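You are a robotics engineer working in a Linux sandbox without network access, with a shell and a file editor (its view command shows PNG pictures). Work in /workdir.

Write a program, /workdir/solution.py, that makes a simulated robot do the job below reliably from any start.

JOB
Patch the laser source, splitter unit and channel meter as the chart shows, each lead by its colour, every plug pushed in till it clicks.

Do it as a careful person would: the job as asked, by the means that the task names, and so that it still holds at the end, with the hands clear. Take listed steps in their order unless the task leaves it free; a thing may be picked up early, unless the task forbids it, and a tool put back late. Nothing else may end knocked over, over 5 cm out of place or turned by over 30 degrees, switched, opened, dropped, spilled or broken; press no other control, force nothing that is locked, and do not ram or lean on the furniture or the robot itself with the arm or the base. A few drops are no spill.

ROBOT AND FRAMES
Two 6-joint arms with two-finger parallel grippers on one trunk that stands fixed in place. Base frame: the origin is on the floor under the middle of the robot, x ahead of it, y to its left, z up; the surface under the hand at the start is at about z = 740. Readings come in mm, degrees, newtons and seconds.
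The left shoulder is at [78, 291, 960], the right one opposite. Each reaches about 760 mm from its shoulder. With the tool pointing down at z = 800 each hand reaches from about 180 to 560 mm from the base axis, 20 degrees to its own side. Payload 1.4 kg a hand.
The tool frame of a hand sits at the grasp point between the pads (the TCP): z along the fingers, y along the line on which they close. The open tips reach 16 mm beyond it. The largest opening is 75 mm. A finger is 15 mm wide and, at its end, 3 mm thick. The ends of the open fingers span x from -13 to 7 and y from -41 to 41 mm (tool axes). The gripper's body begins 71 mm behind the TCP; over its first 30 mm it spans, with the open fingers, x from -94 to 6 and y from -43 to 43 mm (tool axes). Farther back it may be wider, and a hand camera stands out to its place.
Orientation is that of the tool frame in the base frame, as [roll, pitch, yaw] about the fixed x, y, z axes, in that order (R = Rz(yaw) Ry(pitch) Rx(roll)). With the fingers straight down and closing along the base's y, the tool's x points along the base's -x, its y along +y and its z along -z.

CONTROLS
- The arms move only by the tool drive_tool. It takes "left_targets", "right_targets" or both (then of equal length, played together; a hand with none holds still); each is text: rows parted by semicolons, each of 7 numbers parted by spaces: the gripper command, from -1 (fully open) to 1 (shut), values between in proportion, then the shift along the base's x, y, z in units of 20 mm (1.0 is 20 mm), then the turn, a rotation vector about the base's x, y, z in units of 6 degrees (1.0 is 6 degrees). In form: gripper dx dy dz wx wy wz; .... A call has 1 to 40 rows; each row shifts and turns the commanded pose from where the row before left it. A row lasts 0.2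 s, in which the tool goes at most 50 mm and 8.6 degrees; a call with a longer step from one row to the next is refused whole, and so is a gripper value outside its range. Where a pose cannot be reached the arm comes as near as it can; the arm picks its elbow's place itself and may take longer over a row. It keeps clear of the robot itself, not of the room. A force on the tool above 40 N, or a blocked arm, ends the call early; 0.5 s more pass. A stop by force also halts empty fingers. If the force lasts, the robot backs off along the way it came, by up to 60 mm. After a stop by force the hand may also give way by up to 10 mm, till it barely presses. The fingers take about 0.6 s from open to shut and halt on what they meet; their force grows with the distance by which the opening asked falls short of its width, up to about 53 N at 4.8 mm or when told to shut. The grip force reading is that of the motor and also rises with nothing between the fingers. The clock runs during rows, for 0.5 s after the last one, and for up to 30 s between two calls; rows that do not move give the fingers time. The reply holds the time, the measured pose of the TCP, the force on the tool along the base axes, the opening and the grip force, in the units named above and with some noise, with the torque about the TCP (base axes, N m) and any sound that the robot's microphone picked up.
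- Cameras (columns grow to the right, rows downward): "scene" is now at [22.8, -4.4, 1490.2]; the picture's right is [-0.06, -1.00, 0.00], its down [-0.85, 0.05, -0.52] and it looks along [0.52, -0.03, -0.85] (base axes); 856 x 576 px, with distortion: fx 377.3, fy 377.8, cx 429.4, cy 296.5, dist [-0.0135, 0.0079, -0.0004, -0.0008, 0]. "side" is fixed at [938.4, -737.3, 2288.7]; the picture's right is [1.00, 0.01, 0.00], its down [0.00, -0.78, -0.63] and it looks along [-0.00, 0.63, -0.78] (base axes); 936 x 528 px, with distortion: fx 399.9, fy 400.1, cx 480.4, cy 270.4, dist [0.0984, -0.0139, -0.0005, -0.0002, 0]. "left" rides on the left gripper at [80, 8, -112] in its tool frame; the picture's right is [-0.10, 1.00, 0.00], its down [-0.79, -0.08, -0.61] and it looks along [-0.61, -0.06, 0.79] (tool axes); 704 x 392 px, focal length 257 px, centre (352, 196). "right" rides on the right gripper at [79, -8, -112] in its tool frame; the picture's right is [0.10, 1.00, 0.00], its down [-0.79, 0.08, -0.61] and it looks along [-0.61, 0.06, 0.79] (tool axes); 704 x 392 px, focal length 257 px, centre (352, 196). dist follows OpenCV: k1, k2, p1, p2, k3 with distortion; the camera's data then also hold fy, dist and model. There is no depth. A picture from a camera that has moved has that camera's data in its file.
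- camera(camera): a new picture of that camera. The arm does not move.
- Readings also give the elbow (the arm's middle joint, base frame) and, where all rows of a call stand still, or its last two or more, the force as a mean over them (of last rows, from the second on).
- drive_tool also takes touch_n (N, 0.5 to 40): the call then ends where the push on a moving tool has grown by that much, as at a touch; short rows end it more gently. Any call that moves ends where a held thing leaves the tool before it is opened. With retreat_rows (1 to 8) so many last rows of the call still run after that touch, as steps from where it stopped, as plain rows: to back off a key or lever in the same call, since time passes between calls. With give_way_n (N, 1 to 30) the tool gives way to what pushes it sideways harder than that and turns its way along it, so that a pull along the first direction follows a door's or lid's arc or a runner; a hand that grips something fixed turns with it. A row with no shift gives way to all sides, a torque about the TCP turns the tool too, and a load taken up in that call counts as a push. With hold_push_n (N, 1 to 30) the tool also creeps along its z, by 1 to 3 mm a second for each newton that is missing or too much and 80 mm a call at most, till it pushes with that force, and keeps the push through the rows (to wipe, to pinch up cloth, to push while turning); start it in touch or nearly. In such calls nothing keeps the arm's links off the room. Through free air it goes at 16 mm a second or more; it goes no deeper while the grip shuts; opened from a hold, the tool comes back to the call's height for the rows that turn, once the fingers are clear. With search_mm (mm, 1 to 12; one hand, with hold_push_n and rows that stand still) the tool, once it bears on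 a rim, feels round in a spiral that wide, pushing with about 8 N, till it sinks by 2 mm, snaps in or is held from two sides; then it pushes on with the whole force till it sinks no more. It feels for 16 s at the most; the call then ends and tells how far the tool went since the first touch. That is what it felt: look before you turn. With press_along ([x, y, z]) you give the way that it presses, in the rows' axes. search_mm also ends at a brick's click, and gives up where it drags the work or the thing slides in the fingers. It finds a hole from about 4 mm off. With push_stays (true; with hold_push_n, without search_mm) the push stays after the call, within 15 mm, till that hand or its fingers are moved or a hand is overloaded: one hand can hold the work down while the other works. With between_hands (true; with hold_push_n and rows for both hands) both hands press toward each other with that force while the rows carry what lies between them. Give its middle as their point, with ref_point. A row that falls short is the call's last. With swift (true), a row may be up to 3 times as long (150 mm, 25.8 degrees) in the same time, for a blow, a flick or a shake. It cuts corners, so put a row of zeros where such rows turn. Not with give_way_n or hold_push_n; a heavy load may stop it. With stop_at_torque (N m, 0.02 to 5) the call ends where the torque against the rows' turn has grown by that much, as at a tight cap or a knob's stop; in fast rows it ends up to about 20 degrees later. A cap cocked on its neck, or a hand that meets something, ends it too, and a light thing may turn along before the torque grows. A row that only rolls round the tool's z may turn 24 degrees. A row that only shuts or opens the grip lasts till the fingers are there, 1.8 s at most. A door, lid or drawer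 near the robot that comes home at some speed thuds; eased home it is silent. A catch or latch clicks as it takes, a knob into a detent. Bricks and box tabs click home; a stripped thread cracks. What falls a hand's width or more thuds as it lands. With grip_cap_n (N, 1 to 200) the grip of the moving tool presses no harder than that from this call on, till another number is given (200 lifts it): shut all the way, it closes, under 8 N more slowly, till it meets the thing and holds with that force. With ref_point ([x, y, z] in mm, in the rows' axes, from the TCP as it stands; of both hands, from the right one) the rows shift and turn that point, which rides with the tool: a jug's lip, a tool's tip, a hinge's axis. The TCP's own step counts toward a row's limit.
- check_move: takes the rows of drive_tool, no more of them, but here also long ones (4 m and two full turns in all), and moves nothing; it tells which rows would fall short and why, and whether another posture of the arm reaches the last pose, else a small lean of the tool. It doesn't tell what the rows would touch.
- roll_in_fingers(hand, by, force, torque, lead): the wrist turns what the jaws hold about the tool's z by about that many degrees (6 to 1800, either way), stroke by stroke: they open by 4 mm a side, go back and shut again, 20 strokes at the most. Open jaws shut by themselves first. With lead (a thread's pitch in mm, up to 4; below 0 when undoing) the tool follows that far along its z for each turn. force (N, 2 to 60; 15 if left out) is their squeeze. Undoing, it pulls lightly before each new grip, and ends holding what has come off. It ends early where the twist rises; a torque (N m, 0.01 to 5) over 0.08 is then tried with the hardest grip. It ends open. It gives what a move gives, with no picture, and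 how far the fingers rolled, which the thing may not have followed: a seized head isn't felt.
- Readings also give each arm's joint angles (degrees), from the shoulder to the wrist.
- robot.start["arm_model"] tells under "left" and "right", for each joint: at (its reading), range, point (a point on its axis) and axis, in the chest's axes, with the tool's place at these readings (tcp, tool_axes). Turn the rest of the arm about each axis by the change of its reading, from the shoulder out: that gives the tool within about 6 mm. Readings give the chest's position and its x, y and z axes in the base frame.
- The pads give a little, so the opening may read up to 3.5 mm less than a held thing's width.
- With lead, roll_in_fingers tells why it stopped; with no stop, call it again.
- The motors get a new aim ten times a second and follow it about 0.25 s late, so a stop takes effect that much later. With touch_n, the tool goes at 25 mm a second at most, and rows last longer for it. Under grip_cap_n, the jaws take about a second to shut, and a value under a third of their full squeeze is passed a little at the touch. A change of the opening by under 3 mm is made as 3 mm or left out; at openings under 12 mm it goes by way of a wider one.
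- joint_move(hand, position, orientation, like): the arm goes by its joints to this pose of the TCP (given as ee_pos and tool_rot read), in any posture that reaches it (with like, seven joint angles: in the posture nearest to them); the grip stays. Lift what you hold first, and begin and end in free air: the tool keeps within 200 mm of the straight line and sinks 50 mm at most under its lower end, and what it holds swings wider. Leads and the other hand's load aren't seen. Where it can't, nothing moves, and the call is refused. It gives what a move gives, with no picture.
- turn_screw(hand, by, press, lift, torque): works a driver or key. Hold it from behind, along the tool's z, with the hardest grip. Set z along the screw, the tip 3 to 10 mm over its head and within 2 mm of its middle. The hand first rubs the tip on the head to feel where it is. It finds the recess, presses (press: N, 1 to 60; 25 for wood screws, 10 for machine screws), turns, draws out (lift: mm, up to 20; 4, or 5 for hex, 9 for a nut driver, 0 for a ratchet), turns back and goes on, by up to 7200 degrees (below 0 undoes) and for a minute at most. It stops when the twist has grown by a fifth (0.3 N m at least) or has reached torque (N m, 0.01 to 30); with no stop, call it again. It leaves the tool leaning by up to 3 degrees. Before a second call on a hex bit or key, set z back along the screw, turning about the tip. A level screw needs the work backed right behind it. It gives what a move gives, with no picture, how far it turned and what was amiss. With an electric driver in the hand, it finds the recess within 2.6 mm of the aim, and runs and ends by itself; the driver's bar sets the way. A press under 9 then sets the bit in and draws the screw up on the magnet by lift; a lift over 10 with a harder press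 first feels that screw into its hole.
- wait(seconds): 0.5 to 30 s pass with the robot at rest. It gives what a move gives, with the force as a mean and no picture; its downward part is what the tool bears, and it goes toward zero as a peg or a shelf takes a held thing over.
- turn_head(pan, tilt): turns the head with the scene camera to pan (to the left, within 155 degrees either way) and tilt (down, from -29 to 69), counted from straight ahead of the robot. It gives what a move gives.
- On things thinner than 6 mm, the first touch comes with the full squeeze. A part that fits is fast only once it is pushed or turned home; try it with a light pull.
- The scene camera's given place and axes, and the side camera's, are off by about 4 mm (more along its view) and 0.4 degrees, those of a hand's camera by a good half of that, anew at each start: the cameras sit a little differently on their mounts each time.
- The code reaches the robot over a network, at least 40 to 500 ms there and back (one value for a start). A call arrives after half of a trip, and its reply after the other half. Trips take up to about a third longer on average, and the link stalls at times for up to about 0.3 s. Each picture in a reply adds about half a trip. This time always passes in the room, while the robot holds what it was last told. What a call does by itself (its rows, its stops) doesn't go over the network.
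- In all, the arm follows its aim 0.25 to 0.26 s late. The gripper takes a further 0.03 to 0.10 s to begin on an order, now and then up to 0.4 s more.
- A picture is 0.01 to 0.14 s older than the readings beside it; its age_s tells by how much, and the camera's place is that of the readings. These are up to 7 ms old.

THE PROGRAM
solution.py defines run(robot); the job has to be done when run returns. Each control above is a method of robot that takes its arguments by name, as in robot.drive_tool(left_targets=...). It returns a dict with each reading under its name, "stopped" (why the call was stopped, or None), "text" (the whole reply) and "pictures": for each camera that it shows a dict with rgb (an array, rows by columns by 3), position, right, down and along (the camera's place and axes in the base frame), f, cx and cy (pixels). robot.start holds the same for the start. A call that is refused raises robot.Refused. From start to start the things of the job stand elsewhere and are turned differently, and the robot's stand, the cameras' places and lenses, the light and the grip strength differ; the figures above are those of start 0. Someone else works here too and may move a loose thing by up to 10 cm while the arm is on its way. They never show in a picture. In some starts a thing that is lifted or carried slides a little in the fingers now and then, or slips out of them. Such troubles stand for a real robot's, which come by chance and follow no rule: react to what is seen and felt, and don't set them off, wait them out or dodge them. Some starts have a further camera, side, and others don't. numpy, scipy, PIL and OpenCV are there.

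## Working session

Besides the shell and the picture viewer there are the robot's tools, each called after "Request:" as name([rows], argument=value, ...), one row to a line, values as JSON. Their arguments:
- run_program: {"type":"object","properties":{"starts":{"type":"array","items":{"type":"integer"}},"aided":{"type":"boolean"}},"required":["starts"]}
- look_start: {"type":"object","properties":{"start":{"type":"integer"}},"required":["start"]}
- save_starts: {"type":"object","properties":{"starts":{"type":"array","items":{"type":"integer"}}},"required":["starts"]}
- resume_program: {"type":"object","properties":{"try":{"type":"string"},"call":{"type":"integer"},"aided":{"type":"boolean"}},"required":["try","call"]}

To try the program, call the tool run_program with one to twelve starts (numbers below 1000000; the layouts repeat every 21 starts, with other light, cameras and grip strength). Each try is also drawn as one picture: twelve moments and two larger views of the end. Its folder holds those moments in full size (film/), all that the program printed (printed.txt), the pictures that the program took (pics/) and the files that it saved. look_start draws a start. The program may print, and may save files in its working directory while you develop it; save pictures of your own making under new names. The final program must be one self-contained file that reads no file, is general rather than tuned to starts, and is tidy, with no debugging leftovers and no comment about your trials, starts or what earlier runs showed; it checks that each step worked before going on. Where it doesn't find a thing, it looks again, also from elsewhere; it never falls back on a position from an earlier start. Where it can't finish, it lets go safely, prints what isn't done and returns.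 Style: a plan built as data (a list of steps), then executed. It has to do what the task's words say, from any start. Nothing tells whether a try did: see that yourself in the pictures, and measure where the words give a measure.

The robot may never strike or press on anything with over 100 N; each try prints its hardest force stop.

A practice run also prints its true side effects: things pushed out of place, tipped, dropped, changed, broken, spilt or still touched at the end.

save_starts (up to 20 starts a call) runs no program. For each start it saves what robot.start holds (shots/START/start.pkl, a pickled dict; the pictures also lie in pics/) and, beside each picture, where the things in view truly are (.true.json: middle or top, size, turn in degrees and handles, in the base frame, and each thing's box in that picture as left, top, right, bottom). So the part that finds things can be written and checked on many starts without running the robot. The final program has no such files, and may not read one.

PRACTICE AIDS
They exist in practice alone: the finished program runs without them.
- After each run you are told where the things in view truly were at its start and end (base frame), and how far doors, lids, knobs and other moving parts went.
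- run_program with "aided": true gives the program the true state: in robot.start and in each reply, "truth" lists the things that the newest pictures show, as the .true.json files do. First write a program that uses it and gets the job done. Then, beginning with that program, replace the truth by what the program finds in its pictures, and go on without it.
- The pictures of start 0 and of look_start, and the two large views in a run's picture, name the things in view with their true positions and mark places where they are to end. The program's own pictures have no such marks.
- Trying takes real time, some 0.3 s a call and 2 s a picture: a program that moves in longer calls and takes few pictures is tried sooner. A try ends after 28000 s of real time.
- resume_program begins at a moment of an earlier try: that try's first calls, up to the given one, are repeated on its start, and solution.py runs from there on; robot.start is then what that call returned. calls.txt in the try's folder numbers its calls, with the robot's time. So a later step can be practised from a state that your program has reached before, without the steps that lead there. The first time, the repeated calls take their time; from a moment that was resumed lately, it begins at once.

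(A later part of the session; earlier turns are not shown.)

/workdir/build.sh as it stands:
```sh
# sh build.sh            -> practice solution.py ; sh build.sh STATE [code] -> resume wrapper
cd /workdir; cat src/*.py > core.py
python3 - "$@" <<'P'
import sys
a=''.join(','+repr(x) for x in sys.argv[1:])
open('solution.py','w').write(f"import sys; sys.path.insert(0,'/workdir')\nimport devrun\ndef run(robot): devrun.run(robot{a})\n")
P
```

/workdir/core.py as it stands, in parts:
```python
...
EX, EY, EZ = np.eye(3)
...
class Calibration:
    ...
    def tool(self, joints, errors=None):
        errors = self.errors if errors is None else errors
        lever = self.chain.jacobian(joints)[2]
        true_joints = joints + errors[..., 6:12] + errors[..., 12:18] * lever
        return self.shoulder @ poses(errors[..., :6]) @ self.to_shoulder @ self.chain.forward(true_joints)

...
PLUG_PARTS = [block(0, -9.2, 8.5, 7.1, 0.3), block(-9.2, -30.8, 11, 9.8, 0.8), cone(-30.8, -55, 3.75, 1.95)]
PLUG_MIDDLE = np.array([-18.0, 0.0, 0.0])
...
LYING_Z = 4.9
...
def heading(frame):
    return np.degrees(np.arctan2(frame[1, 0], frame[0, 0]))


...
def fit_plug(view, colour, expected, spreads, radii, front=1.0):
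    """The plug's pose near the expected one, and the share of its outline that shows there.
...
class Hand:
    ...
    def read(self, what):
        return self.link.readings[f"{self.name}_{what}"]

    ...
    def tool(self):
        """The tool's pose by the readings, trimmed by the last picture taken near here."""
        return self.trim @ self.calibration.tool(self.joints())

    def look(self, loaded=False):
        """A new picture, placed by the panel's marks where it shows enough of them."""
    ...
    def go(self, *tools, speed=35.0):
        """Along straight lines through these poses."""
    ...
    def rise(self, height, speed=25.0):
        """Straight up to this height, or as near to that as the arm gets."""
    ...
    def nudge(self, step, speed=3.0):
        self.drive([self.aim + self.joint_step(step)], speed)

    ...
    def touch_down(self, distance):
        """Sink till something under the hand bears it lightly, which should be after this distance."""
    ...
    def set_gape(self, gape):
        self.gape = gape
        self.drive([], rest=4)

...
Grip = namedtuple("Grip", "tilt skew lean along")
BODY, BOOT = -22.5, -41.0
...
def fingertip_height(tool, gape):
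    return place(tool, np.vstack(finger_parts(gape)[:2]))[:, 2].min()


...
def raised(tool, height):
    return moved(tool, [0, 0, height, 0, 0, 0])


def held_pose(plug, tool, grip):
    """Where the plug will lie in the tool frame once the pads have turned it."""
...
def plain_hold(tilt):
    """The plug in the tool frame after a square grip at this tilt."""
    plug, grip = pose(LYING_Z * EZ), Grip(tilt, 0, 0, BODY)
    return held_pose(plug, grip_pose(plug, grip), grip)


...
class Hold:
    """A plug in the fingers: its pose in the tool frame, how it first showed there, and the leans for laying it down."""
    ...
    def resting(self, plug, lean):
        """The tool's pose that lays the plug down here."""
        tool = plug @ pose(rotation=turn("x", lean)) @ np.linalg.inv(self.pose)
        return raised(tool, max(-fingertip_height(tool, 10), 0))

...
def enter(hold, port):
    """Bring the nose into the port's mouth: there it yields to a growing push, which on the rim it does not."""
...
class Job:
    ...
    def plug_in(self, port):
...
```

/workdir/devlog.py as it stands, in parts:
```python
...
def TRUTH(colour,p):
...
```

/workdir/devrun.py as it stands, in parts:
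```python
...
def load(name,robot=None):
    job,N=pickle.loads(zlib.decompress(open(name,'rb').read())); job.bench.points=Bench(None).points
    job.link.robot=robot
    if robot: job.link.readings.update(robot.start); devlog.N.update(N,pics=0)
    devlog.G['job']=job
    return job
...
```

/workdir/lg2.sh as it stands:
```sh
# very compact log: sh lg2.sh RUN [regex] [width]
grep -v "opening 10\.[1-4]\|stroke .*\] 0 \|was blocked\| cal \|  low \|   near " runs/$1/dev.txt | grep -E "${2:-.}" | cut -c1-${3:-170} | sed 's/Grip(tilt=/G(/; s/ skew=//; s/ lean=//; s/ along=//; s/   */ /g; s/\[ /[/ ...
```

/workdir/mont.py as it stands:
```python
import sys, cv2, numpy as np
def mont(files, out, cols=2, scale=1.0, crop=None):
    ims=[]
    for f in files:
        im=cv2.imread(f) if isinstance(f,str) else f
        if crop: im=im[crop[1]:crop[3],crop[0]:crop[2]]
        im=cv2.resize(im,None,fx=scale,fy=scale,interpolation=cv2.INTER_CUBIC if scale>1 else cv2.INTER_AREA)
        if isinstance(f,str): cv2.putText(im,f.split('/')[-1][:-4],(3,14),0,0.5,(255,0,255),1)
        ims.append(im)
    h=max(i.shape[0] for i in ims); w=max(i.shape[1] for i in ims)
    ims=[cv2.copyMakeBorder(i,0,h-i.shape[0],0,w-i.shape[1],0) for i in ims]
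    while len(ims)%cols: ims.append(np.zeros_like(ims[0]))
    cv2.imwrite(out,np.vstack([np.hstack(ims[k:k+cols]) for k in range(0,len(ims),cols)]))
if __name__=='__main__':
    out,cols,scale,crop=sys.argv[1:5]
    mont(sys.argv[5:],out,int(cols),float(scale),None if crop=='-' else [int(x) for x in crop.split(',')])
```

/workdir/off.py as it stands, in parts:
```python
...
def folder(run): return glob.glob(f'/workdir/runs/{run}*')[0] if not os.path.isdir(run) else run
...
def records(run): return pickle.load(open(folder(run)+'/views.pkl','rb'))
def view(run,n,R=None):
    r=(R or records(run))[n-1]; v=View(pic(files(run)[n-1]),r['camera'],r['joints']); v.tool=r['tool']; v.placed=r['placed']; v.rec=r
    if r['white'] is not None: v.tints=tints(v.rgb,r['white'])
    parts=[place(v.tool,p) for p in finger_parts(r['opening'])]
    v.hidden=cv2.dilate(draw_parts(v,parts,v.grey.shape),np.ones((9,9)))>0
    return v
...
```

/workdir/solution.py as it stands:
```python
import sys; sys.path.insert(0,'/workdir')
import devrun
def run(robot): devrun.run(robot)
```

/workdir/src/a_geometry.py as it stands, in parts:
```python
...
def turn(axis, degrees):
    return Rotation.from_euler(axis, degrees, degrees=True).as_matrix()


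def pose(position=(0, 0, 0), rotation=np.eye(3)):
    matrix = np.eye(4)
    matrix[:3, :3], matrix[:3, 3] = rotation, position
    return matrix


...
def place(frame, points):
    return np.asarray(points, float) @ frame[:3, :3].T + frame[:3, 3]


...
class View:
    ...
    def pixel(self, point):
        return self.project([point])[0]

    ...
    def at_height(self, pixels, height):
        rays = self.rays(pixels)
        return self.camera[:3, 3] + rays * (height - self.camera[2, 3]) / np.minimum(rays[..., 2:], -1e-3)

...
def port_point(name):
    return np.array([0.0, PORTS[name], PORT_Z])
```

```bash
cd /workdir && mkdir -p ex && cat > ex/e1.py <<'E'
hand=job.busy; hold=job.hold
v=hand.look()
g=v.tool@hold.pose; g=pose(g[:3,3]*[1,1,0]+5.5*EZ,turn('z',heading(g)))@pose(-8*EX,turn('x',90))
p,s=fit_plug(v,'green',g,(6,0.3,4,1,8,2),(14,8,4,2,2))
LOG('side fit',s,p[:3,3],heading(p),TRUTH('green',p))
flat=p@pose(rotation=turn('x',-90))
hold.pose=held_pose(flat,v.tool,Grip(35,0,0,BODY)); LOG(hold.pose[:3,3],plain_hold(35)[:3,3])
Hold.check=lambda self:None
try: job.plug_in('D')
except Trouble as t: LOG(t)
hand.look(); LOG(TRUTH('green',pose(port_point('D'))))
E
sh build.sh 032_start7/st_549.pkl "exec(open('/workdir/ex/e1.py').read())"
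```

```text
(no output)
```

Request:
resume_program(try="032_start7", call=549, aided=true)

```text
start 7: the program ran to its end; ended at 861 s after 136 calls; force stops 0; side effects: ps green lead b is still touched; picture: runs/033_start7/film.png
truly, at the start (base frame, mm): red test lead middle [283.0, 41.0, 742.0]; red test plug middle [286.0, 269.0, 745.0], turned -1.0 degrees; red test plug middle [280.0, -188.0, 745.0], turned 179.0 degrees; yellow test lead middle [404.0, 95.0, 743.0]; yellow test plug middle [456.0, 316.0, 745.0], turned -11.0 degrees; yellow test plug middle [348.0, -126.0, 745.0], turned 169.0 degrees; blue test lead middle [352.0, 144.0, 743.0]; blue test plug middle [311.0, 368.0, 745.0], turned 11.0 degrees; blue test plug middle [395.0, -79.0, 745.0], turned -172.0 degrees; green test lead middle [434.0, 133.0, 742.0]; green test plug middle [389.0, 357.0, 745.0], turned 11.0 degrees; green test plug middle [476.0, -91.0, 745.0], turned -171.0 degrees; orange test lead middle [496.0, -67.0, 742.0]; orange test plug middle [511.0, 161.0, 745.0], turned -4.0 degrees; orange test plug middle [481.0, -295.0, 745.0], turned 176.0 degrees; splice deck middle [360.0, -690.0, 746.0], turned -93.0 degrees
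truly, at the end (base frame, mm): red test lead middle [283.0, 41.0, 742.0]; red test plug middle [286.0, 269.0, 745.0], turned -1.0 degrees; red test plug middle [280.0, -188.0, 745.0], turned 179.0 degrees; yellow test lead middle [409.0, 127.0, 763.0]; yellow test plug middle [488.0, 235.0, 782.0], turned -90.0 degrees; yellow test plug middle [488.0, 151.0, 782.0], turned -90.0 degrees; blue test lead middle [364.0, 137.0, 745.0]; blue test plug middle [313.0, 359.0, 745.0], turned 13.0 degrees; blue test plug middle [394.0, -89.0, 746.0], turned -163.0 degrees; green test lead middle [400.0, -33.0, 759.0]; green test plug middle [488.0, 37.0, 782.0], turned -90.0 degrees; green test plug middle [466.0, -190.0, 776.0], turned 92.0 degrees; orange test lead middle [376.0, -23.0, 761.0]; orange test plug middle [488.0, 75.0, 782.0], turned 90.0 degrees; orange test plug middle [488.0, -71.0, 782.0], turned -90.0 degrees; patch chart middle [851.0, 24.0, 873.0], turned -92.0 degrees
```

```bash
cd /workdir && cat runs/033_start7/dev.txt | cut -c1-200
```

```text
[ 550 p  1   720] side fit 0.81 [ -45.1  -126.18    5.23] -53.38 T(444 -29 746 y-172 t90 z740-751)
[ 550 p  1   720] [-9.99  0.   21.85] [-16.85   0.    26.02]
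[ 561 p  3   734]    near [-5.63 -0.05  0.07]
[ 568 p  5   742]   enter 0.2 [-1.37  0.06 -0.18] [-1.26  0.08 -0.22] T(478 -185 782 y25 t90 z776-788)
[ 581 p  9   754]    near [-5.02  0.26  1.12]
[ 588 p 11   761]   enter 0.2 [-0.32  0.92 -0.52] [-0.29  0.93 -0.53] T(478 -184 782 y73 t90 z776-788)
[ 599 p 14   772]    near [-3.74  0.52  0.43]
[ 606 p 16   780]   enter 0.2 [-2.71 -0.47 -1.05] [-2.6  -0.44 -1.07] T(478 -185 781 y142 t90 z775-787)
[ 618 p 20   791]    near [-4.16  0.49  0.33]
[ 625 p 22   799]   enter 0.2 [-0.98  1.38 -0.21] [-0.66  1.48 -0.35] T(478 -184 782 y123 t90 z776-788)
[ 636 p 25   810]    near [-3.83  0.3   0.38]
[ 643 p 27   817]   enter 0.2 [-1.68 -0.38 -0.  ] [-1.61 -0.36 -0.03] T(478 -185 782 y99 t90 z776-788)
[ 655 p 31   828]    near [-3.91  1.    1.74]
[ 662 p 33   836]   enter 1.9 [-1.17 -1.43  1.4 ] [-1.14 -1.43  1.41] T(477 -186 784 y105 t90 z778-790)
[ 675 p 37   848]    near [-4.18 -0.36  3.5 ]
[ 682 p 39   856]   enter 1.9 [-2.01 -0.21  1.27] [-1.8  -0.16  1.16] T(477 -185 783 y92 t90 z778-789)
[ 684 p 39   860] the green plug does not find the mouth of port D
[ 685 p 40   860] T(466 -190 776 y-178 t90 z770-782)
[ 685 p 40   860] home 5 missing ['1', '4', 'B', 'C', 'D'] cpu 3.84
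```

```bash
cd /workdir && cat > ex/e2.py <<'E'
hand=job.busy; hold=job.hold
def sidefit(g):
    v=hand.look()
    g=pose(g[:3,3]*[1,1,0]+5.5*EZ,turn('z',heading(g)))@pose(rotation=turn('x',90))
    p,s=fit_plug(v,'green',g,(6,0.3,4,1,8,2),(14,8,4,2,2))
    LOG('side fit',s,p[:3,3],heading(p),TRUTH('green',p))
    return v,p@pose(rotation=turn('x',-90))
def see(w):
    v=hand.look(); g=v.tool@hold.pose; LOG(w,g[:3,3],'roll',np.degrees(np.arcsin(g[2,1])),'open',hand.read('opening'),'tipz',fingertip_height(v.tool,hand.read('opening')),TRUTH('green',g))
v,flat=sidefit(hand.tool()@hold.pose@pose(-8*EX))
hold.pose=held_pose(flat,v.tool,Grip(35,0,0,BODY))
spot=pose((-75,-150,LYING_Z),turn('z',-54))
for lean in (LEAN,):
    hand.rise(40,speed=12.)
    tool=hold.resting(spot,lean)
    hand.go(raised(tool,25),speed=20.); see('above')
    hand.go(raised(tool,12),speed=15.); hand.touch_down(12); see('down')
    hand.nudge([0,0,3,0,0,0]); hand.set_gape(15); see('open15')
    hand.set_gape(22); see('open22')
    for k in range(3):
        hand.nudge([*(-8*tool[:3,2]*[1,1,0]),0,0,0],speed=5.); see('back')
    hand.rise(70); see('up')
E
sh build.sh 032_start7/st_549.pkl "exec(open('/workdir/ex/e2.py').read(),dict(globals(),job=job,LEAN=55))"
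```

```text
(no output)
```

Request:
resume_program(try="032_start7", call=549, aided=true)

```text
start 7: the program ran to its end; ended at 739 s after 20 calls; force stops 0; side effects: none; picture: runs/034_start7/film.png
truly, at the start (base frame, mm): red test lead middle [283.0, 41.0, 742.0]; red test plug middle [286.0, 269.0, 745.0], turned -1.0 degrees; red test plug middle [280.0, -188.0, 745.0], turned 179.0 degrees; yellow test lead middle [404.0, 95.0, 743.0]; yellow test plug middle [456.0, 316.0, 745.0], turned -11.0 degrees; yellow test plug middle [348.0, -126.0, 745.0], turned 169.0 degrees; blue test lead middle [352.0, 144.0, 743.0]; blue test plug middle [311.0, 368.0, 745.0], turned 11.0 degrees; blue test plug middle [395.0, -79.0, 745.0], turned -172.0 degrees; green test lead middle [434.0, 133.0, 742.0]; green test plug middle [389.0, 357.0, 745.0], turned 11.0 degrees; green test plug middle [476.0, -91.0, 745.0], turned -171.0 degrees; orange test lead middle [496.0, -67.0, 742.0]; orange test plug middle [511.0, 161.0, 745.0], turned -4.0 degrees; orange test plug middle [481.0, -295.0, 745.0], turned 176.0 degrees; splice deck middle [360.0, -690.0, 746.0], turned -93.0 degrees
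truly, at the end (base frame, mm): red test lead middle [283.0, 41.0, 742.0]; red test plug middle [286.0, 269.0, 745.0], turned -1.0 degrees; red test plug middle [280.0, -188.0, 745.0], turned 179.0 degrees; yellow test lead middle [408.0, 133.0, 761.0]; yellow test plug middle [488.0, 235.0, 782.0], turned -90.0 degrees; yellow test plug middle [488.0, 151.0, 782.0], turned -90.0 degrees; blue test lead middle [361.0, 146.0, 744.0]; blue test plug middle [310.0, 368.0, 745.0], turned 10.0 degrees; blue test plug middle [392.0, -81.0, 745.0], turned -175.0 degrees; green test lead middle [418.0, 76.0, 748.0]; green test plug middle [488.0, 37.0, 782.0], turned -90.0 degrees; green test plug middle [432.0, -50.0, 746.0], turned 76.0 degrees; orange test lead middle [376.0, -23.0, 766.0]; orange test plug middle [488.0, 75.0, 782.0], turned 90.0 degrees; orange test plug middle [488.0, -71.0, 781.0], turned -90.0 degrees
```

```bash
cd /workdir && cat runs/034_start7/dev.txt | cut -c1-200; python3 off.py 034 2,3,4,5,6,7,8,9 4 1.6 220,100,500,330
```

```text
[ 550 p  1   720] side fit 0.86 [ -44.79 -126.48    5.23] -53.29 T(444 -29 746 y-172 t90 z740-751)
[ 553 p  2   724] above [ -72.45 -150.87   30.9 ] roll 54.86 open 9.0 tipz 22.48 T(417 -53 771 y-54 t89 z764-779)
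[ 556 p  3   727] down [ -70.61 -150.3     8.83] roll 56.25 open 9.0 tipz 0.31 T(420 -53 749 y-54 t90 z742-757)
[ 559 p  4   730] open15 [ -69.43 -149.65   11.47] roll 56.29 open 14.9 tipz 0.53 T(431 -51 747 y-62 t90 z740-753)
[ 561 p  5   732] open22 [ -68.13 -148.04   14.37] roll 57.15 open 21.8 tipz 0.51 T(432 -50 746 y167 t90 z740-751)
[ 563 p  6   734] back [ -72.61 -147.54   15.51] roll 57.57 open 21.8 tipz 1.67 T(432 -50 746 y167 t90 z740-751)
[ 565 p  7   735] back [ -79.87 -147.52   15.83] roll 57.53 open 21.7 tipz 2.04 T(432 -50 746 y167 t90 z740-751)
[ 567 p  8   736] back [ -86.94 -147.31   16.27] roll 57.56 open 21.7 tipz 2.48 T(432 -50 746 y176 t90 z740-751)
[ 569 p  9   738] up [ -94.29 -151.18   51.19] roll 55.0 open 21.9 tipz 37.35 T(432 -50 746 y166 t90 z740-751)
[ 569 p  9   738] home 5 missing ['1', '4', 'B', 'C', 'D'] cpu 0.98
```

View /workdir/v/a.png

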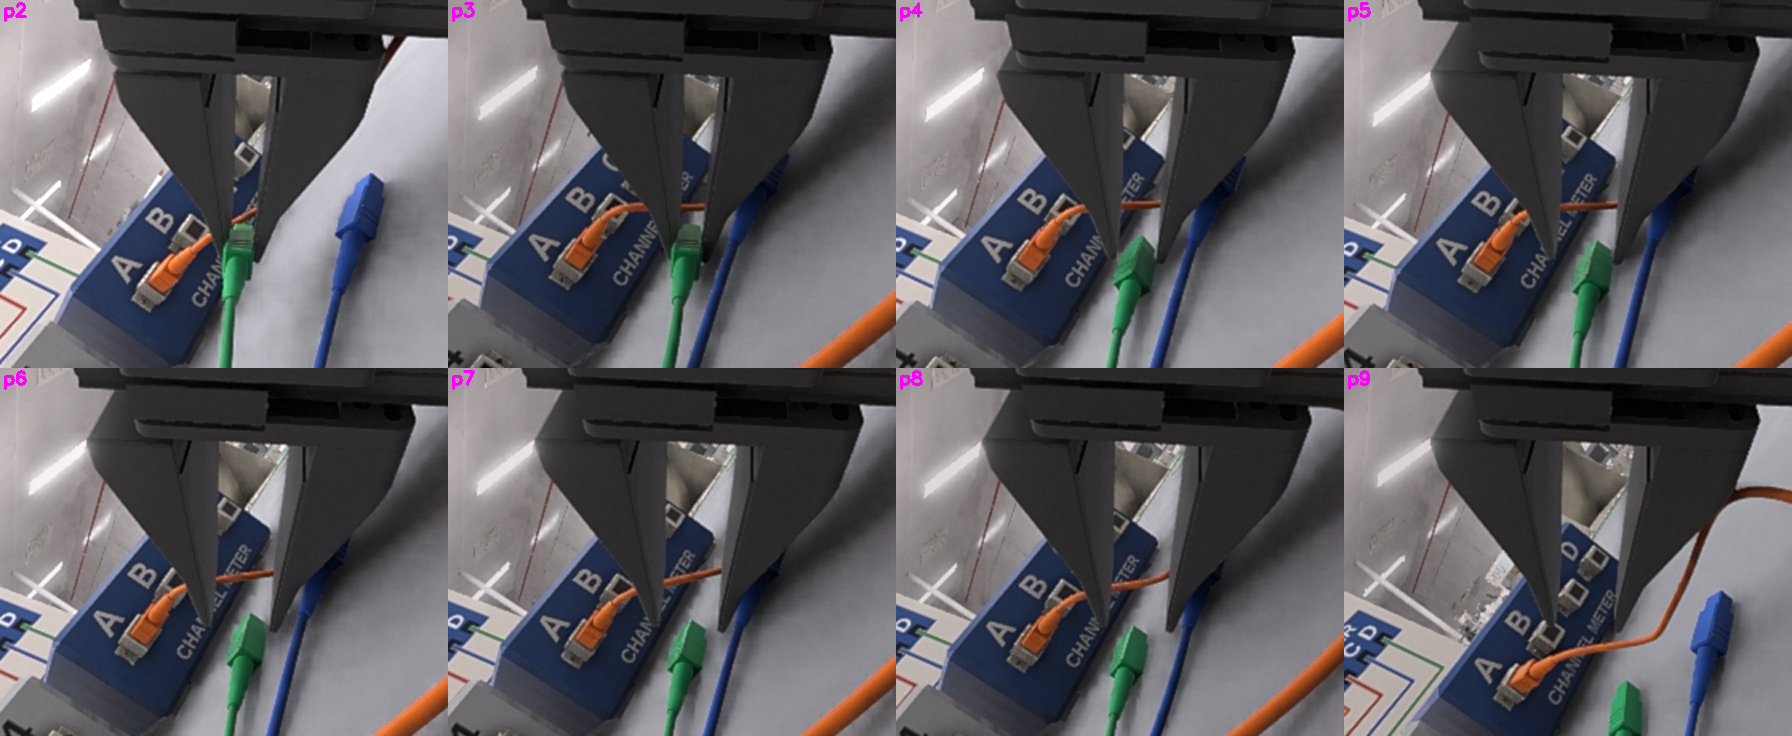

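```bash
cd /workdir
cat > t_side.py <<'E'
from off import *
import re
FLAT=list(core.PLUG_PARTS); SIDE=[p[:,[0,2,1]] for p in FLAT]
def fit(v,c,g,side,sp,rad):
    core.PLUG_PARTS[:]=SIDE if side else FLAT
    mid=place(g,PLUG_MIDDLE); z=5.5 if side else 4.9
    mid=v.at_height(v.pixel(mid),z)
    r=fit_plug(v,c,pose(mid,turn('z',heading(g)))@pose(-PLUG_MIDDLE),sp,rad); core.PLUG_PARTS[:]=FLAT; return r
for run in sys.argv[1:]:
    R=records(run); L=open(folder(run)+'/dev.txt').read().splitlines()
    for i,l in enumerate(L):
        m=re.match(r'\[ *(\d+) p *(\d+).*fetch (\w+) (\w+) \[(.*?)\] (-?\d+)',l)
        if not m: continue
        if i+1<len(L) and 'low' not in L[i+1]: continue
        n=int(m[2]); c=m[3]; g=pose([float(x) for x in m[5].split()],turn('z',int(m[6])))
        out=[]; w=None; ns=[n]
        for k in L[i+1:i+8]:
            if 'fetch' in k: break
            if ' low ' in k or ' touch ' in k: ns.append(int(re.match(r'\[ *\d+ p *(\d+)',k)[1]))
            if 'opening' in k: w=k.split()[-1]; break
        t=re.search(r'z(\d+-\d+)',l)
        for n in ns[:3]:
            v=view(run,n,R); f=[fit(v,c,g,s,(4,5,0.25,1,1,8),(8,4,2,2)) for s in (0,1)]
            out.append('%.2f/%.2f'%(f[0][1],f[1][1])); g=max(f,key=lambda x:x[1])[0]
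        print(run,m[1],c,w,t and t[1],*out,'SIDE' if f[1][1]>f[0][1] else '')
E
python3 t_side.py 032_start7 032_start10 030_start4 | cut -d' ' -f2-
```

```text
47 green 10.2 740-750 1.00/1.00 0.99/0.85 0.94/0.91 
87 orange 10.2 740-750 0.99/1.00 0.95/0.97 0.96/0.93 
209 orange 8.8 740-751 0.76/0.92 0.63/0.70 0.64/0.71 SIDE
227 orange None 739-751 0.96/0.91 0.72/0.70 0.84/0.87 SIDE
239 orange 0.0 740-751 0.99/0.83 0.67/0.68 0.89/0.84 
261 orange 10.3 740-750 0.80/0.71 0.81/0.79 0.75/0.66 
284 orange 10.2 740-751 1.00/0.72 0.97/0.68 0.93/0.88 
323 yellow 10.2 740-750 1.00/1.00 0.97/0.72 0.97/0.80 
366 yellow 10.2 739-751 0.94/0.94 0.99/0.91 0.99/0.91 
406 green 8.9 740-751 0.64/0.90 0.71/0.87 0.62/0.82 SIDE
440 green 8.8 740-752 0.94/0.97 0.76/0.90 0.40/0.73 SIDE
469 green 9.0 740-751 0.78/0.96 0.73/0.86 0.56/0.94 SIDE
496 green 9.1 740-751 0.90/0.96 0.55/0.88 0.66/0.87 SIDE
531 green 9.0 740-751 0.86/0.96 0.53/0.88 0.57/0.95 SIDE
560 green 8.8 740-751 0.73/0.97 0.63/0.90 0.57/0.87 SIDE
598 blue 4.9 740-750 0.86/0.88 0.87/0.83 0.63/0.62 
617 blue 10.2 740-750 0.97/0.99 0.96/0.84 0.95/0.89 
670 blue 10.2 740-750 1.00/1.00 0.92/0.88 0.91/0.86 
713 red 10.2 740-750 0.99/1.00 1.00/0.86 0.98/0.89 
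753 red 10.2 740-750 0.99/0.82 1.00/0.90 1.00/0.87 
842 green 9.0 740-751 0.60/0.96 0.84/0.97 0.83/0.90 SIDE
863 green 9.0 740-751 0.81/0.97 0.62/0.86 0.73/0.95 SIDE
889 green 8.8 740-751 0.77/0.96 0.59/0.90 0.66/0.97 SIDE
914 green 9.0 740-751 0.74/1.00 0.69/0.83 0.51/0.92 SIDE
946 green 9.0 740-751 0.80/0.97 0.58/0.81 0.61/0.89 SIDE
980 green 8.9 740-751 0.77/0.97 0.69/0.85 0.71/0.89 SIDE
45 orange 10.2 740-750 0.95/0.95 1.00/0.96 0.90/0.82 
106 green 10.2 740-750 0.99/1.00 0.97/0.96 0.89/0.80 
205 blue 10.2 740-750 0.91/0.93 1.00/0.95 0.92/0.92 
249 blue 12.7 740-754 0.80/0.89 0.69/0.61 0.66/0.55 
263 blue 9.0 740-753 0.86/0.93 0.81/0.88 0.63/0.80 SIDE
284 blue 9.0 740-751 0.92/0.99 0.87/0.99 0.79/0.93 SIDE
308 blue 5.9 740-751 0.85/0.94 0.51/0.93 0.58/0.88 SIDE
328 blue 9.0 740-751 0.94/1.00 0.88/0.99 0.83/0.94 SIDE
352 blue 9.0 740-751 0.91/0.99 0.82/0.96 0.75/0.94 SIDE
375 green None 739-755 0.72/0.75 0.72/0.80 0.61/0.84 SIDE
390 green 5.9 739-755 0.72/0.76 0.76/0.81 0.74/0.83 SIDE
412 green 9.0 739-756 0.58/0.81 0.52/0.87 0.62/0.82 SIDE
437 green 9.0 739-753 0.86/0.96 0.67/0.89 0.64/0.94 SIDE
464 green 9.0 739-756 0.93/0.75 0.75/0.75 0.61/0.70 SIDE
495 green 9.0 739-757 0.91/0.92 0.75/0.73 0.68/0.75 SIDE
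549 orange None 740-750 0.93/0.91 0.18/0.16 
560 orange None 740-750 0.84/0.94 0.77/0.75 0.51/0.51 
654 orange None 740-750 0.91/0.88 0.17/0.21 SIDE
665 orange None 740-750 0.86/0.86 0.79/0.73 0.59/0.55 
700 orange None 740-750 0.91/0.89 0.26/0.24 
711 yellow 10.2 740-750 0.99/0.97 0.93/0.96 0.97/0.95 
757 yellow 10.2 740-750 1.00/1.00 0.99/0.96 0.98/0.82 
798 red 10.2 740-751 0.89/0.93 1.00/0.91 0.97/0.91 
841 red 10.2 740-750 1.00/0.97 1.00/0.82 0.92/0.95 SIDE
892 green 9.0 739-757 0.86/0.97 0.67/0.80 0.62/0.79 SIDE
920 green 13.9 739-760 0.57/0.51 0.46/0.48 0.36/0.45 SIDE
936 green 5.3 739-760 0.63/0.69 0.49/0.57 0.57/0.50 
956 green 13.0 738-761 0.91/0.71 0.46/0.44 0.34/0.34 
972 green 5.6 738-761 0.87/0.60 0.55/0.50 0.69/0.48 
992 green 13.0 738-761 0.90/0.72 0.50/0.44 0.43/0.31 
1007 blue 10.2 740-750 1.00/0.99 1.00/0.92 0.87/0.80 
1028 blue 5.9 740-750 0.90/0.94 0.96/0.91 0.96/0.97 SIDE
1050 blue 10.2 740-750 1.00/1.00 0.88/0.77 0.70/0.67 
43 blue 10.2 740-751 1.00/0.97 0.88/0.89 0.96/0.91 
86 green 10.2 740-750 0.99/1.00 0.95/0.95 0.91/0.87 
144 orange 10.3 740-750 1.00/0.97 1.00/0.84 0.99/0.85 
187 orange 10.2 740-750 1.00/1.00 0.99/0.87 0.99/0.87 
245 yellow 11.0 740-750 1.00/1.00 1.00/0.97 0.96/0.86 
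263 yellow 11.5 740-750 1.00/1.00 1.00/0.96 0.96/0.92 
282 yellow 10.6 740-750 1.00/0.99 1.00/0.93 0.97/0.85 
301 yellow 11.2 740-750 1.00/0.99 1.00/0.97 0.94/0.88 
321 yellow 10.2 740-750 1.00/1.00 1.00/0.92 0.99/0.82 
362 red None 740-751 0.98/0.95 0.99/0.87 0.94/0.69 
388 red None 740-751 0.97/0.94 0.97/0.84 0.92/0.71 
416 red None 740-751 0.98/0.88 0.93/0.85 0.89/0.69 
442 red None 740-751 0.99/0.96 0.94/0.91 0.89/0.84 
467 blue 10.2 740-750 0.99/0.99 0.92/0.91 0.93/0.86 
537 green 5.6 740-750 1.00/0.95 0.81/0.81 0.76/0.75 
563 green 5.0 740-750 0.75/0.82 0.87/0.74 0.85/0.76 
585 green 10.2 740-750 0.93/1.00 0.99/0.92 0.92/0.72 
625 red 10.2 740-750 0.97/0.85 1.00/0.77 0.94/0.86 
672 red 10.3 740-751 0.97/0.85 0.97/0.84 0.93/0.70 
714 yellow 0.0 740-750 0.86/0.84 1.00/0.89 1.00/0.87 
```

```bash
cd /workdir && grep -h "TROUBLE" runs/032_start10/dev.txt | cut -c1-330 | head -20; grep -l check_move *.py runs/*/solution.py | head
```

```text
[ 258 p 79   359] TROUBLE 1 the grip on the blue plug is 12.7 mm wide
[ 296 p 85   406] TROUBLE 1 the right arm stopped: right hand out of reach, approached as far as the arm can: row 1 (row 1: the arm would meet the robot's body; short by 6.0 mm and 0.0 degrees)
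[ 300 p 85   410] TROUBLE2 1 the right arm stopped: right hand out of reach, approached as far as the arm can: row 2 (row 2: the arm would meet the robot's body; short by 4.0 mm and 0.0 degrees)
[ 341 p 92   478] TROUBLE 1 the right arm stopped: right hand out of reach, approached as far as the arm can: row 1 (row 1: the arm would meet the robot's body; short by 4.0 mm and 0.0 degrees)
[ 345 p 92   482] TROUBLE2 1 the right arm stopped: right hand out of reach, approached as far as the arm can: row 1 (row 1: the arm would meet the robot's body; short by 3.0 mm and 0.0 degrees)
[ 365 p 96   514] TROUBLE 1 the right arm stopped: right hand out of reach, approached as far as the arm can: row 2 (row 2: the arm would meet the robot's body; short by 4.0 mm and 0.0 degrees)
[ 369 p 96   518] TROUBLE2 1 the right arm stopped: right hand out of reach, approached as far as the arm can: row 1 (row 1: the arm would meet the robot's body; short by 4.0 mm and 0.0 degrees)
[ 384 p 99   543] TROUBLE D the fingers do not come down beside the green plug
[ 426 p105   610] TROUBLE D the right arm stopped: right hand out of reach, approached as far as the arm can: row 3 (row 3: the arm would meet the robot's body; short by 3.0 mm and 0.0 degrees)
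[ 430 p105   615] TROUBLE2 D the right arm stopped: right hand out of reach, approached as far as the arm can: row 3 (row 3: the arm would meet the robot's body; short by 4.0 mm and 0.0 degrees)
[ 455 p110   652] TROUBLE D the right arm stopped: stopped in row 9 (right hand): the force on the tool passed its limit at 43 N (the readings are from after the stop); the commanded pose is now the measured one
[ 457 p110   655] TROUBLE2 D the right arm stopped: stopped in row 6 (right hand): the force on the tool passed its limit at 49 N (the readings are from after the stop); the commanded pose is now the measured one
[ 484 p115   690] TROUBLE D the right arm stopped: right hand out of reach, approached as far as the arm can: row 1 (row 1: the arm would meet the robot's body; short by 5.0 mm and 0.0 degrees)
[ 488 p115   694] TROUBLE2 D the right arm stopped: right hand out of reach, approached as far as the arm can: row 2 (row 2: the arm would meet the robot's body; short by 4.0 mm and 0.0 degrees)
[ 515 p120   730] TROUBLE D the right arm stopped: stopped in row 3 (right hand): the force on the tool passed its limit at 40 N (the readings are from after the stop); the commanded pose is now the measured one
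[ 519 p120   736] TROUBLE2 D the right arm stopped: right hand out of reach, approached as far as the arm can: row 3 (row 3: the arm would meet the robot's body; short by 3.0 mm and 0.0 degrees)
[ 555 p131   817] TROUBLE 2 the orange plug is not under the fingers
[ 569 p134   837] TROUBLE 2 the fingers do not come down beside the orange plug
[ 621 p152   956] TROUBLE 2 the orange plug is not where it was seen
[ 660 p165  1041] TROUBLE 2 the orange plug is not under the fingers
runs/003_start0/solution.py
```

```bash
cd /workdir && grep -n -B8 -A8 check_move runs/003_start0/solution.py | head -70; head -c 2500 runs/003_start0/printed.txt; python3 - <<'E'
import pickle,numpy as np
s=pickle.load(open('/workdir/shots/10/start.pkl','rb'))
m=s['arm_model']['right']
for k in m: print(k,np.round(m[k],2).tolist() if not isinstance(m[k],str) else m[k])
print(s['chest position'])
E
```

```text
32-    move('left', [480,100,790], Ry(-20)@DOWN); robot.camera(camera='left')
33-    move('left', [480,100,790], DOWN); robot.camera(camera='left')
34-    move('left', [480,180,790], Ry(-35)@DOWN); robot.camera(camera='left')
35-    move('left', [400,180,900], Ry(-50)@DOWN); robot.camera(camera='left')
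36-    move('left', [400,180,900], DOWN)
37-    move('left', [286,126,790], Rz(90)@DOWN); robot.camera(camera='left')
38-    move('left', [286,160,770], Rz(90)@DOWN); robot.camera(camera='left')
39-    move('left', [286,126,900], Rz(90)@DOWN)
40:    r=robot.check_move(left_targets='-1 20 0 0 0 0 0'); print(r['text'], list(r))
/workdir/runs/003_start0 ['.link', 'solution.py', 'printed.txt', 'pics']
right want [ 300 -400  950] got [295.2, -399.4, 946.6] [-179.6, -0.4, -180.0] [-1.2, 0.0, -1.4] [-19.3, 6.0, 0.0, 105.9, 68.3, 90.5, -19.3] None [] 3.4
left want [300 400 950] got [296.4, 397.7, 949.2] [179.8, -0.3, -179.7] [-1.1, 0.1, -0.2] [-19.1, 6.0, 0.0, 105.3, 68.9, 90.3, -18.8] None [] 6.2
time: 6.2
left_ee_pos: [296.4, 397.7, 949.2]
left_tool_rot: [179.8, -0.3, -179.7]
left_ft_force: [-1.1, 0.1, -0.2]
left_mean force: [-1.27, -0.32, -0.77]
left_moment: [0.0, 0.04, 0.02]
left_opening: 75.0
left_finger_force: 0.1
left_joint angles: [-19.1, 6.0, 0.0, 105.3, 68.9, 90.3, -18.8]
left_elbow: [105.2, 316.1, 1223.1]
right_ee_pos: [295.3, -399.4, 946.6]
right_tool_rot: [-179.6, -0.4, -180.0]
right_ft_force: [-0.4, 1.5, -0.3]
right_mean force: [-0.63, 0.15, -0.26]
right_moment: [-0.02, 0.05, 0.01]
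right_opening: 75.0
right_finger_force: 0.1
right_joint angles: [-19.3, 6.0, 0.0, 105.9, 68.3, 90.5, -19.3]
right_elbow: [104.9, -315.8, 1223.0]
left joints allow a turn about the tool's z of: [100.0, -140.0]
chest position: [-0.2, 0.2, 959.8]
chest axes: [[1.0, 0.0, 0.0], [0.0, 1.0, 0.0], [0.0, 0.0, 1.0]]
head pan, tilt: [-3.7, 58.6]
{'stopped': None, 'time': 6.2, 'left_ee_pos': [296.4, 397.7, 949.2], 'left_tool_rot': [179.8, -0.3, -179.7], 'left_ft_force': [-1.1, 0.1, -0.2], 'left_mean force': [-1.27, -0.32, -0.77], 'left_moment': [0.0, 0.04, 0.02], 'left_opening': 75.0, 'left_finger_force': 0.1, 'left_joint angles': [-19.1, 6.0, 0.0, 105.3, 68.9, 90.3, -18.8], 'left_elbow': [105.2, 316.1, 1223.1], 'right_ee_pos': [295.3, -399.4, 946.6], 'right_tool_rot': [-179.6, -0.4, -180.0], 'right_ft_force': [-0.4, 1.5, -0.3], 'right_mean force': [-0.63, 0.15, -0.26], 'right_moment': [-0.02, 0.05, 0.01], 'right_opening': 75.0, 'right_finger_force': 0.1, 'right_joint angles': [-19.3, 6.0, 0.0, 105.9, 68.3, 90.5, -19.3], 'right_elbow': [104.9, -315.8, 1223.0], "left joints allow a turn about the tool's z of": [100.0, -140.0], 'chest position': [-0.2, 0.2, 959.8], 'chest axes': [[1.0, 0.0, 0.0], [0.0, 1.0, 0.0], [0.0, 0.0, 1.0]], 'head pan, tilt': [-3.7, 58.6]}
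taken ['stopped', 'text', 'taken', 'truth', 'pictures']
left want [400 100 900] got [403.6, 102.0, 900.4] [-179.6, 0.2, 179.7] [-1.8, 0.5, -0.7] [26.9, 38.1, 0.0, 71.8, 69.7, 89.7, 26.7] None [] 9.5
left want [400 100 900] got [402.1, 98.6, 900.5] [-179.5, 0.3, 179.8] [0.9, 0.3, -0.3] [27.5, 38.0, 0.0, 71.9, 69.7, 89.7, 27.3] None [] 10.8
left want [at [-28.49, 4.7, 0.0, 98.31, 76.57, 90.67, -28.34]
range [[-148.0, 173.0], [-88.0, 118.0], [0.0, 0.0], [2.0, 175.0], [-88.0, 88.0], [2.0, 178.0], [-118.0, 118.0]]
point [[60.0, -300.0, -40.9], [77.6, -309.5, 0.0], [77.6, -309.5, 0.0], [96.6, -319.8, 263.1], [318.3, -440.2, 266.4], [353.5, -459.3, 192.7], [318.8, -440.9, 157.1]]
axis [[0.0, 0.0, 1.0], [0.48, 0.88, 0.0], [0.0, 0.0, 0.0], [0.48, 0.88, 0.0], [0.48, 0.88, 0.0], [-0.88, 0.48, -0.01], [0.0, -0.01, -1.0]]Traceback (most recent call last):
  File "<stdin>", line 4, in <module>
    return _wrapfunc(a, 'round', decimals=decimals, out=out)
    return _wrapit(obj, method, *args, **kwds)
    result = getattr(arr, method)(*args, **kwds)
numpy._core._exceptions._UFuncOutputCastingError: Cannot cast ufunc 'multiply' output from dtype('float64') to dtype('bool') with casting rule 'same_kind'
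```

```bash
cd /workdir && python3 - <<'E'
import cv2,glob
from mont import mont
fs=[f for n in (0,1,4,7,10,12) for f in glob.glob(f'shots/{n}/pics/*side.png')]
print(fs); ims=[cv2.resize(cv2.imread(f)[60:330,220:620],None,fx=2,fy=2,interpolation=cv2.INTER_CUBIC) for f in fs[:2]]
mont(ims,'v/a.png',2)
E
```

```text
['shots/0/pics/000_side.png', 'shots/1/pics/000_side.png', 'shots/4/pics/000_side.png', 'shots/7/pics/000_side.png', 'shots/10/pics/000_side.png', 'shots/12/pics/000_side.png']
```

View /workdir/v/a.png

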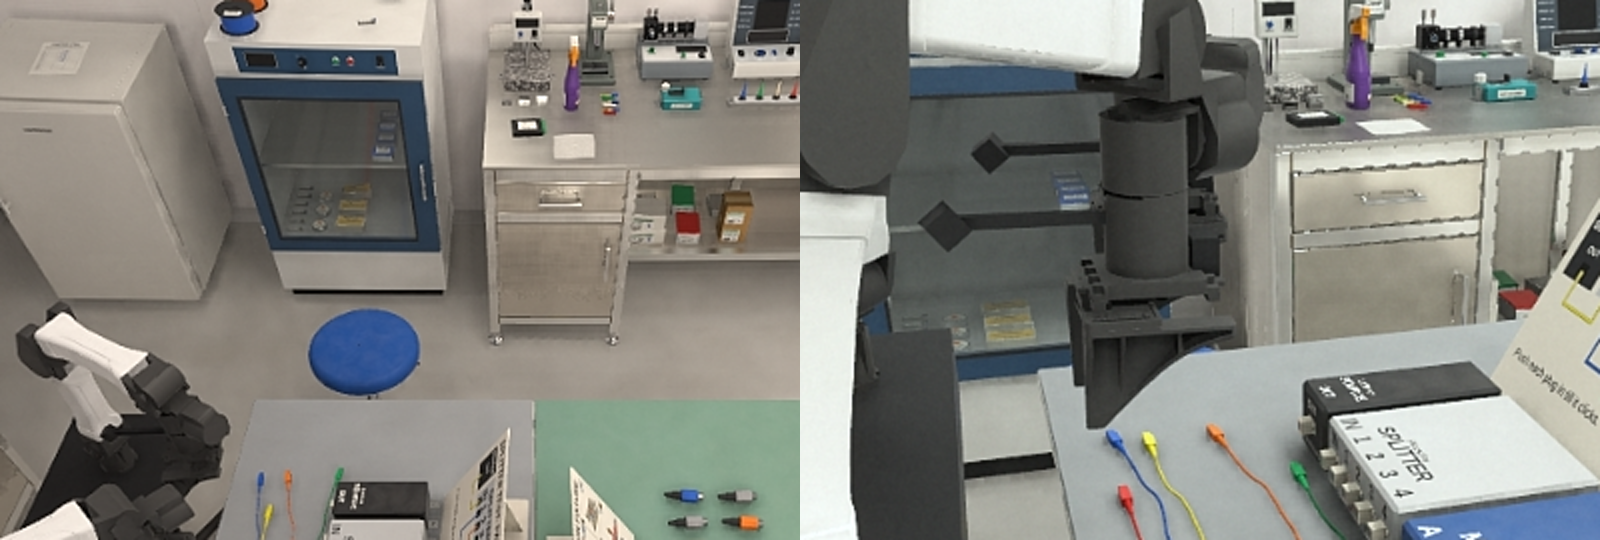

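```bash
cd /workdir && sh lg2.sh 032_start10 "green|move to|opening|tow|\) .*\)" 150 | sed -n 1,60p | grep -v "TROUBLE" | cut -c1-150
```

```text
[43 p 20 57] A(-73,-269) 3(-72,320) C(33,-440) 1(-17,66) D(-21,-180) 2(3,227) OUT(-147,128) IN(-194,-262) 4(-215,100) B(-138,-405)
[45 p 21 64] fetch orange A [-74.62 -268.91 4.68] -96 left G(35,0,0,-22.5) 0.1 T(386 -167 745 y-96 t90 z740-750)
[54 p 23 75] tow [-240. -320. 90.] other [2.78 226.86 4.8] -> [-56.02 68.65 4.59]
[56 p 23 80] towed T(442 110 745 y63 t93 z739-752)
[106 p 39 142] fetch green 3 [-70.93 321.89 4.69] 112 left G(35,-12,0,-22.5) 1.1 T(394 370 745 y112 t90 z740-750)
[116 p 41 154] tow [-180. 380. 90.] other [-21.34 -179.65 4.73] -> [-55.46 -31.57 6.08]
[118 p 41 158] towed T(403 52 746 y-69 t87 z739-753)
[205 p 66 273] fetch blue C [35.04 -441.49 4.65] -84 right G(35,24,0,-22.5) 2.1 T(487 -339 745 y-84 t90 z740-750)
[218 p 69 288] tow [-180. -540. 90.] other [-16.74 65.77 4.74] -> [-55.49 -128.42 2.88]
[220 p 69 294] towed T(393 -51 747 y81 t84 z739-755)
[249 p 77 342] fetch blue 1 [-63.74 -91.99 4.72] 90 right G(20,0,0,-14) 12.2 T(392 -45 747 y-91 t90 z740-754)
[257 p 79 358] opening 12.7
[263 p 80 366] fetch blue 1 [-64. -91.92 4.49] 91 right G(20,0,0,-14) 20.5 T(393 -45 746 y-113 t89 z740-753)
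[272 p 82 376] opening 9.0
[272 p 82 376] move to [-96.04 -42. 4.9] 90.14 0.0
[284 p 83 390] fetch blue 1 [-95.04 -43.39 4.35] 90 right G(35,0,0,-22.5) 0.1 T(361 4 746 y29 t90 z740-751)
[293 p 85 401] opening 9.0
[293 p 85 401] move to [-96.05 -26. 4.9] 90.16 -55.0
[296 p 85 406] move to [-96.07 -10. 4.9] 90.24 -55.0
[308 p 87 430] fetch blue 1 [-84.89 -20.6 4.36] 81 left G(20,180,0,-41.0) 3.0 T(368 31 746 y109 t90 z740-751)
[316 p 89 440] opening 5.9
[316 p 89 440] move to [-93.49 -10.18 4.9] 82.0 -0.0
[328 p 90 461] fetch blue 1 [-91.66 -8.14 4.24] 80 right G(35,0,0,-22.5) 0.1 T(360 39 746 y86 t90 z740-751)
[337 p 92 472] opening 9.0
[337 p 92 472] move to [-92.91 5.73 4.9] 80.11 -55.0
[341 p 92 478] move to [-92.85 21.72 4.9] 79.92 -55.0
[352 p 94 497] fetch blue 1 [-89.1 13.85 4.36] 78 right G(35,0,0,-22.5) 0.1 T(361 62 746 y57 t90 z740-751)
[361 p 96 508] opening 9.0
[361 p 96 508] move to [-92.38 21.63 4.9] 78.4 -55.0
[365 p 96 514] move to [-92.41 21.64 4.9] 78.49 -55.0
[375 p 97 534] fetch green D [-77.87 -170.88 5.02] -91 left G(5,0,10,-22.5) 7.6 T(380 -64 747 y-103 t93 z739-755)
[390 p100 558] fetch green D [-74.3 -164.3 4.55] -88 right G(5,180,0,-41.0) 11.9 T(381 -64 747 y-100 t93 z739-755
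[400 p102 571] opening 5.9
[401 p102 573] move to [-56.72 -200.15 4.9] -42.47 -0.0
[412 p103 592] fetch green D [-63.83 -205.2 4.62] -65 right G(35,0,0,-22.5) 0.1 T(380 -106 748 y28 t84 z739-756)
[422 p105 604] opening 9.0
[422 p105 604] move to [-74.48 -235.86 4.9] -61.74 55.0
[426 p105 610] move to [-74.47 -235.85 4.9] -61.72 55.0
[437 p107 628] fetch green D [-75.8 -225.08 4.25] -66 right G(35,0,0,-22.5) 0.1 T(369 -124 746 y24 t87 z739-753)
[453 p110 647] opening 9.0
[453 p110 647] move to [-52.25 -185.01 4.9] 9.56 55.0
[455 p110 652] move to [-52.06 -205.48 4.9] -4.72 55.0
[464 p112 666] fetch green D [-67.61 -206.44 5.12] -49 right G(35,0,0,-22.5) 0.1 T(370 -111 748 y-38 t87 z739-756)
[481 p115 685] opening 9.0
[481 p115 685] move to [-71.16 -201.55 4.9] -48.86 55.0
[484 p115 690] move to [-71.49 -201.84 4.9] -50.23 55.0
[495 p117 708] fetch green D [-73.9 -193.66 4.71] -57 right G(35,0,0,-22.5) 0.1 T(367 -95 748 y-40 t86 z739-757)
[513 p120 728] opening 9.0
[513 p120 728] move to [-73.12 -203.04 4.9] -56.69 55.0
[515 p120 730] move to [-73.07 -203.01 4.9] -56.52 55.0
[535 p125 772] fetch orange 2 [6.77 -57.07 4.68] 34 left G(5,180,0,-41.0) 12.8 T(440 3 745 y34 t90 z740-750)
[549 p130 803] fetch orange 2 [6.67 -57.28 4.78] 34 left G(5,180,0,-41.0) 13.5 T(440 3 745 y34 t90 z740-750)
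[560 p132 828] fetch orange 2 [6.56 -57.44 4.61] 34 left G(20,-20,0,-41.0) 18.5 T(440 3 745 y34 t90 z740-750)
[584 p139 866] fetch orange 2 [6.76 -57.18 4.78] 33 left G(5,180,0,-41.0) 24.5 T(440 3 745 y33 t90 z740-750)
[654 p164 1026] fetch orange 2 [6.81 -57.46 4.79] 33 left G(5,180,0,-41.0) 25.1 T(440 3 745 y33 t90 z740-750)
[665 p166 1051] fetch orange 2 [6.81 -57.51 4.65] 33 left G(20,-20,0,-41.0) 31.3 T(440 3 745 y33 t90 z740-750)
[700 p177 1116] fetch orange 2 [6.64 -57.6 4.98] 33 left G(5,180,0,-41.0) 37.4 T(440 3 745 y33 t90 z740-750)
[711 p179 1143] fetch yellow OUT [-146.78 128.26 4.47] 82 left G(30,-12,0,-22.5) 1.3 T(305 176 745 y82 t90 z740-750)
[757 p191 1220] fetch yellow IN [-202.42 -252.81 4.83] -98 left G(35,0,0,-22.5) 0.5 T(260 -150 745 y-97 t90 z740-750)
```

```bash
cd /workdir && python3 - <<'E'
from off import *
import re
L=open('runs/032_start10/dev.txt').read().splitlines()
print([ (re.match(r'\[ *(\d+) p *(\d+)',l).groups()) for l in L if 'fetch green' in l])
E
python3 off.py 032_start10 77,97,99,103,112,125,130,134,138 3 0.9
```

```text
[('106', '39'), ('375', '97'), ('390', '100'), ('412', '103'), ('437', '107'), ('464', '112'), ('495', '117'), ('892', '224'), ('920', '228'), ('936', '231'), ('956', '234'), ('972', '237'), ('992', '240')]
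```

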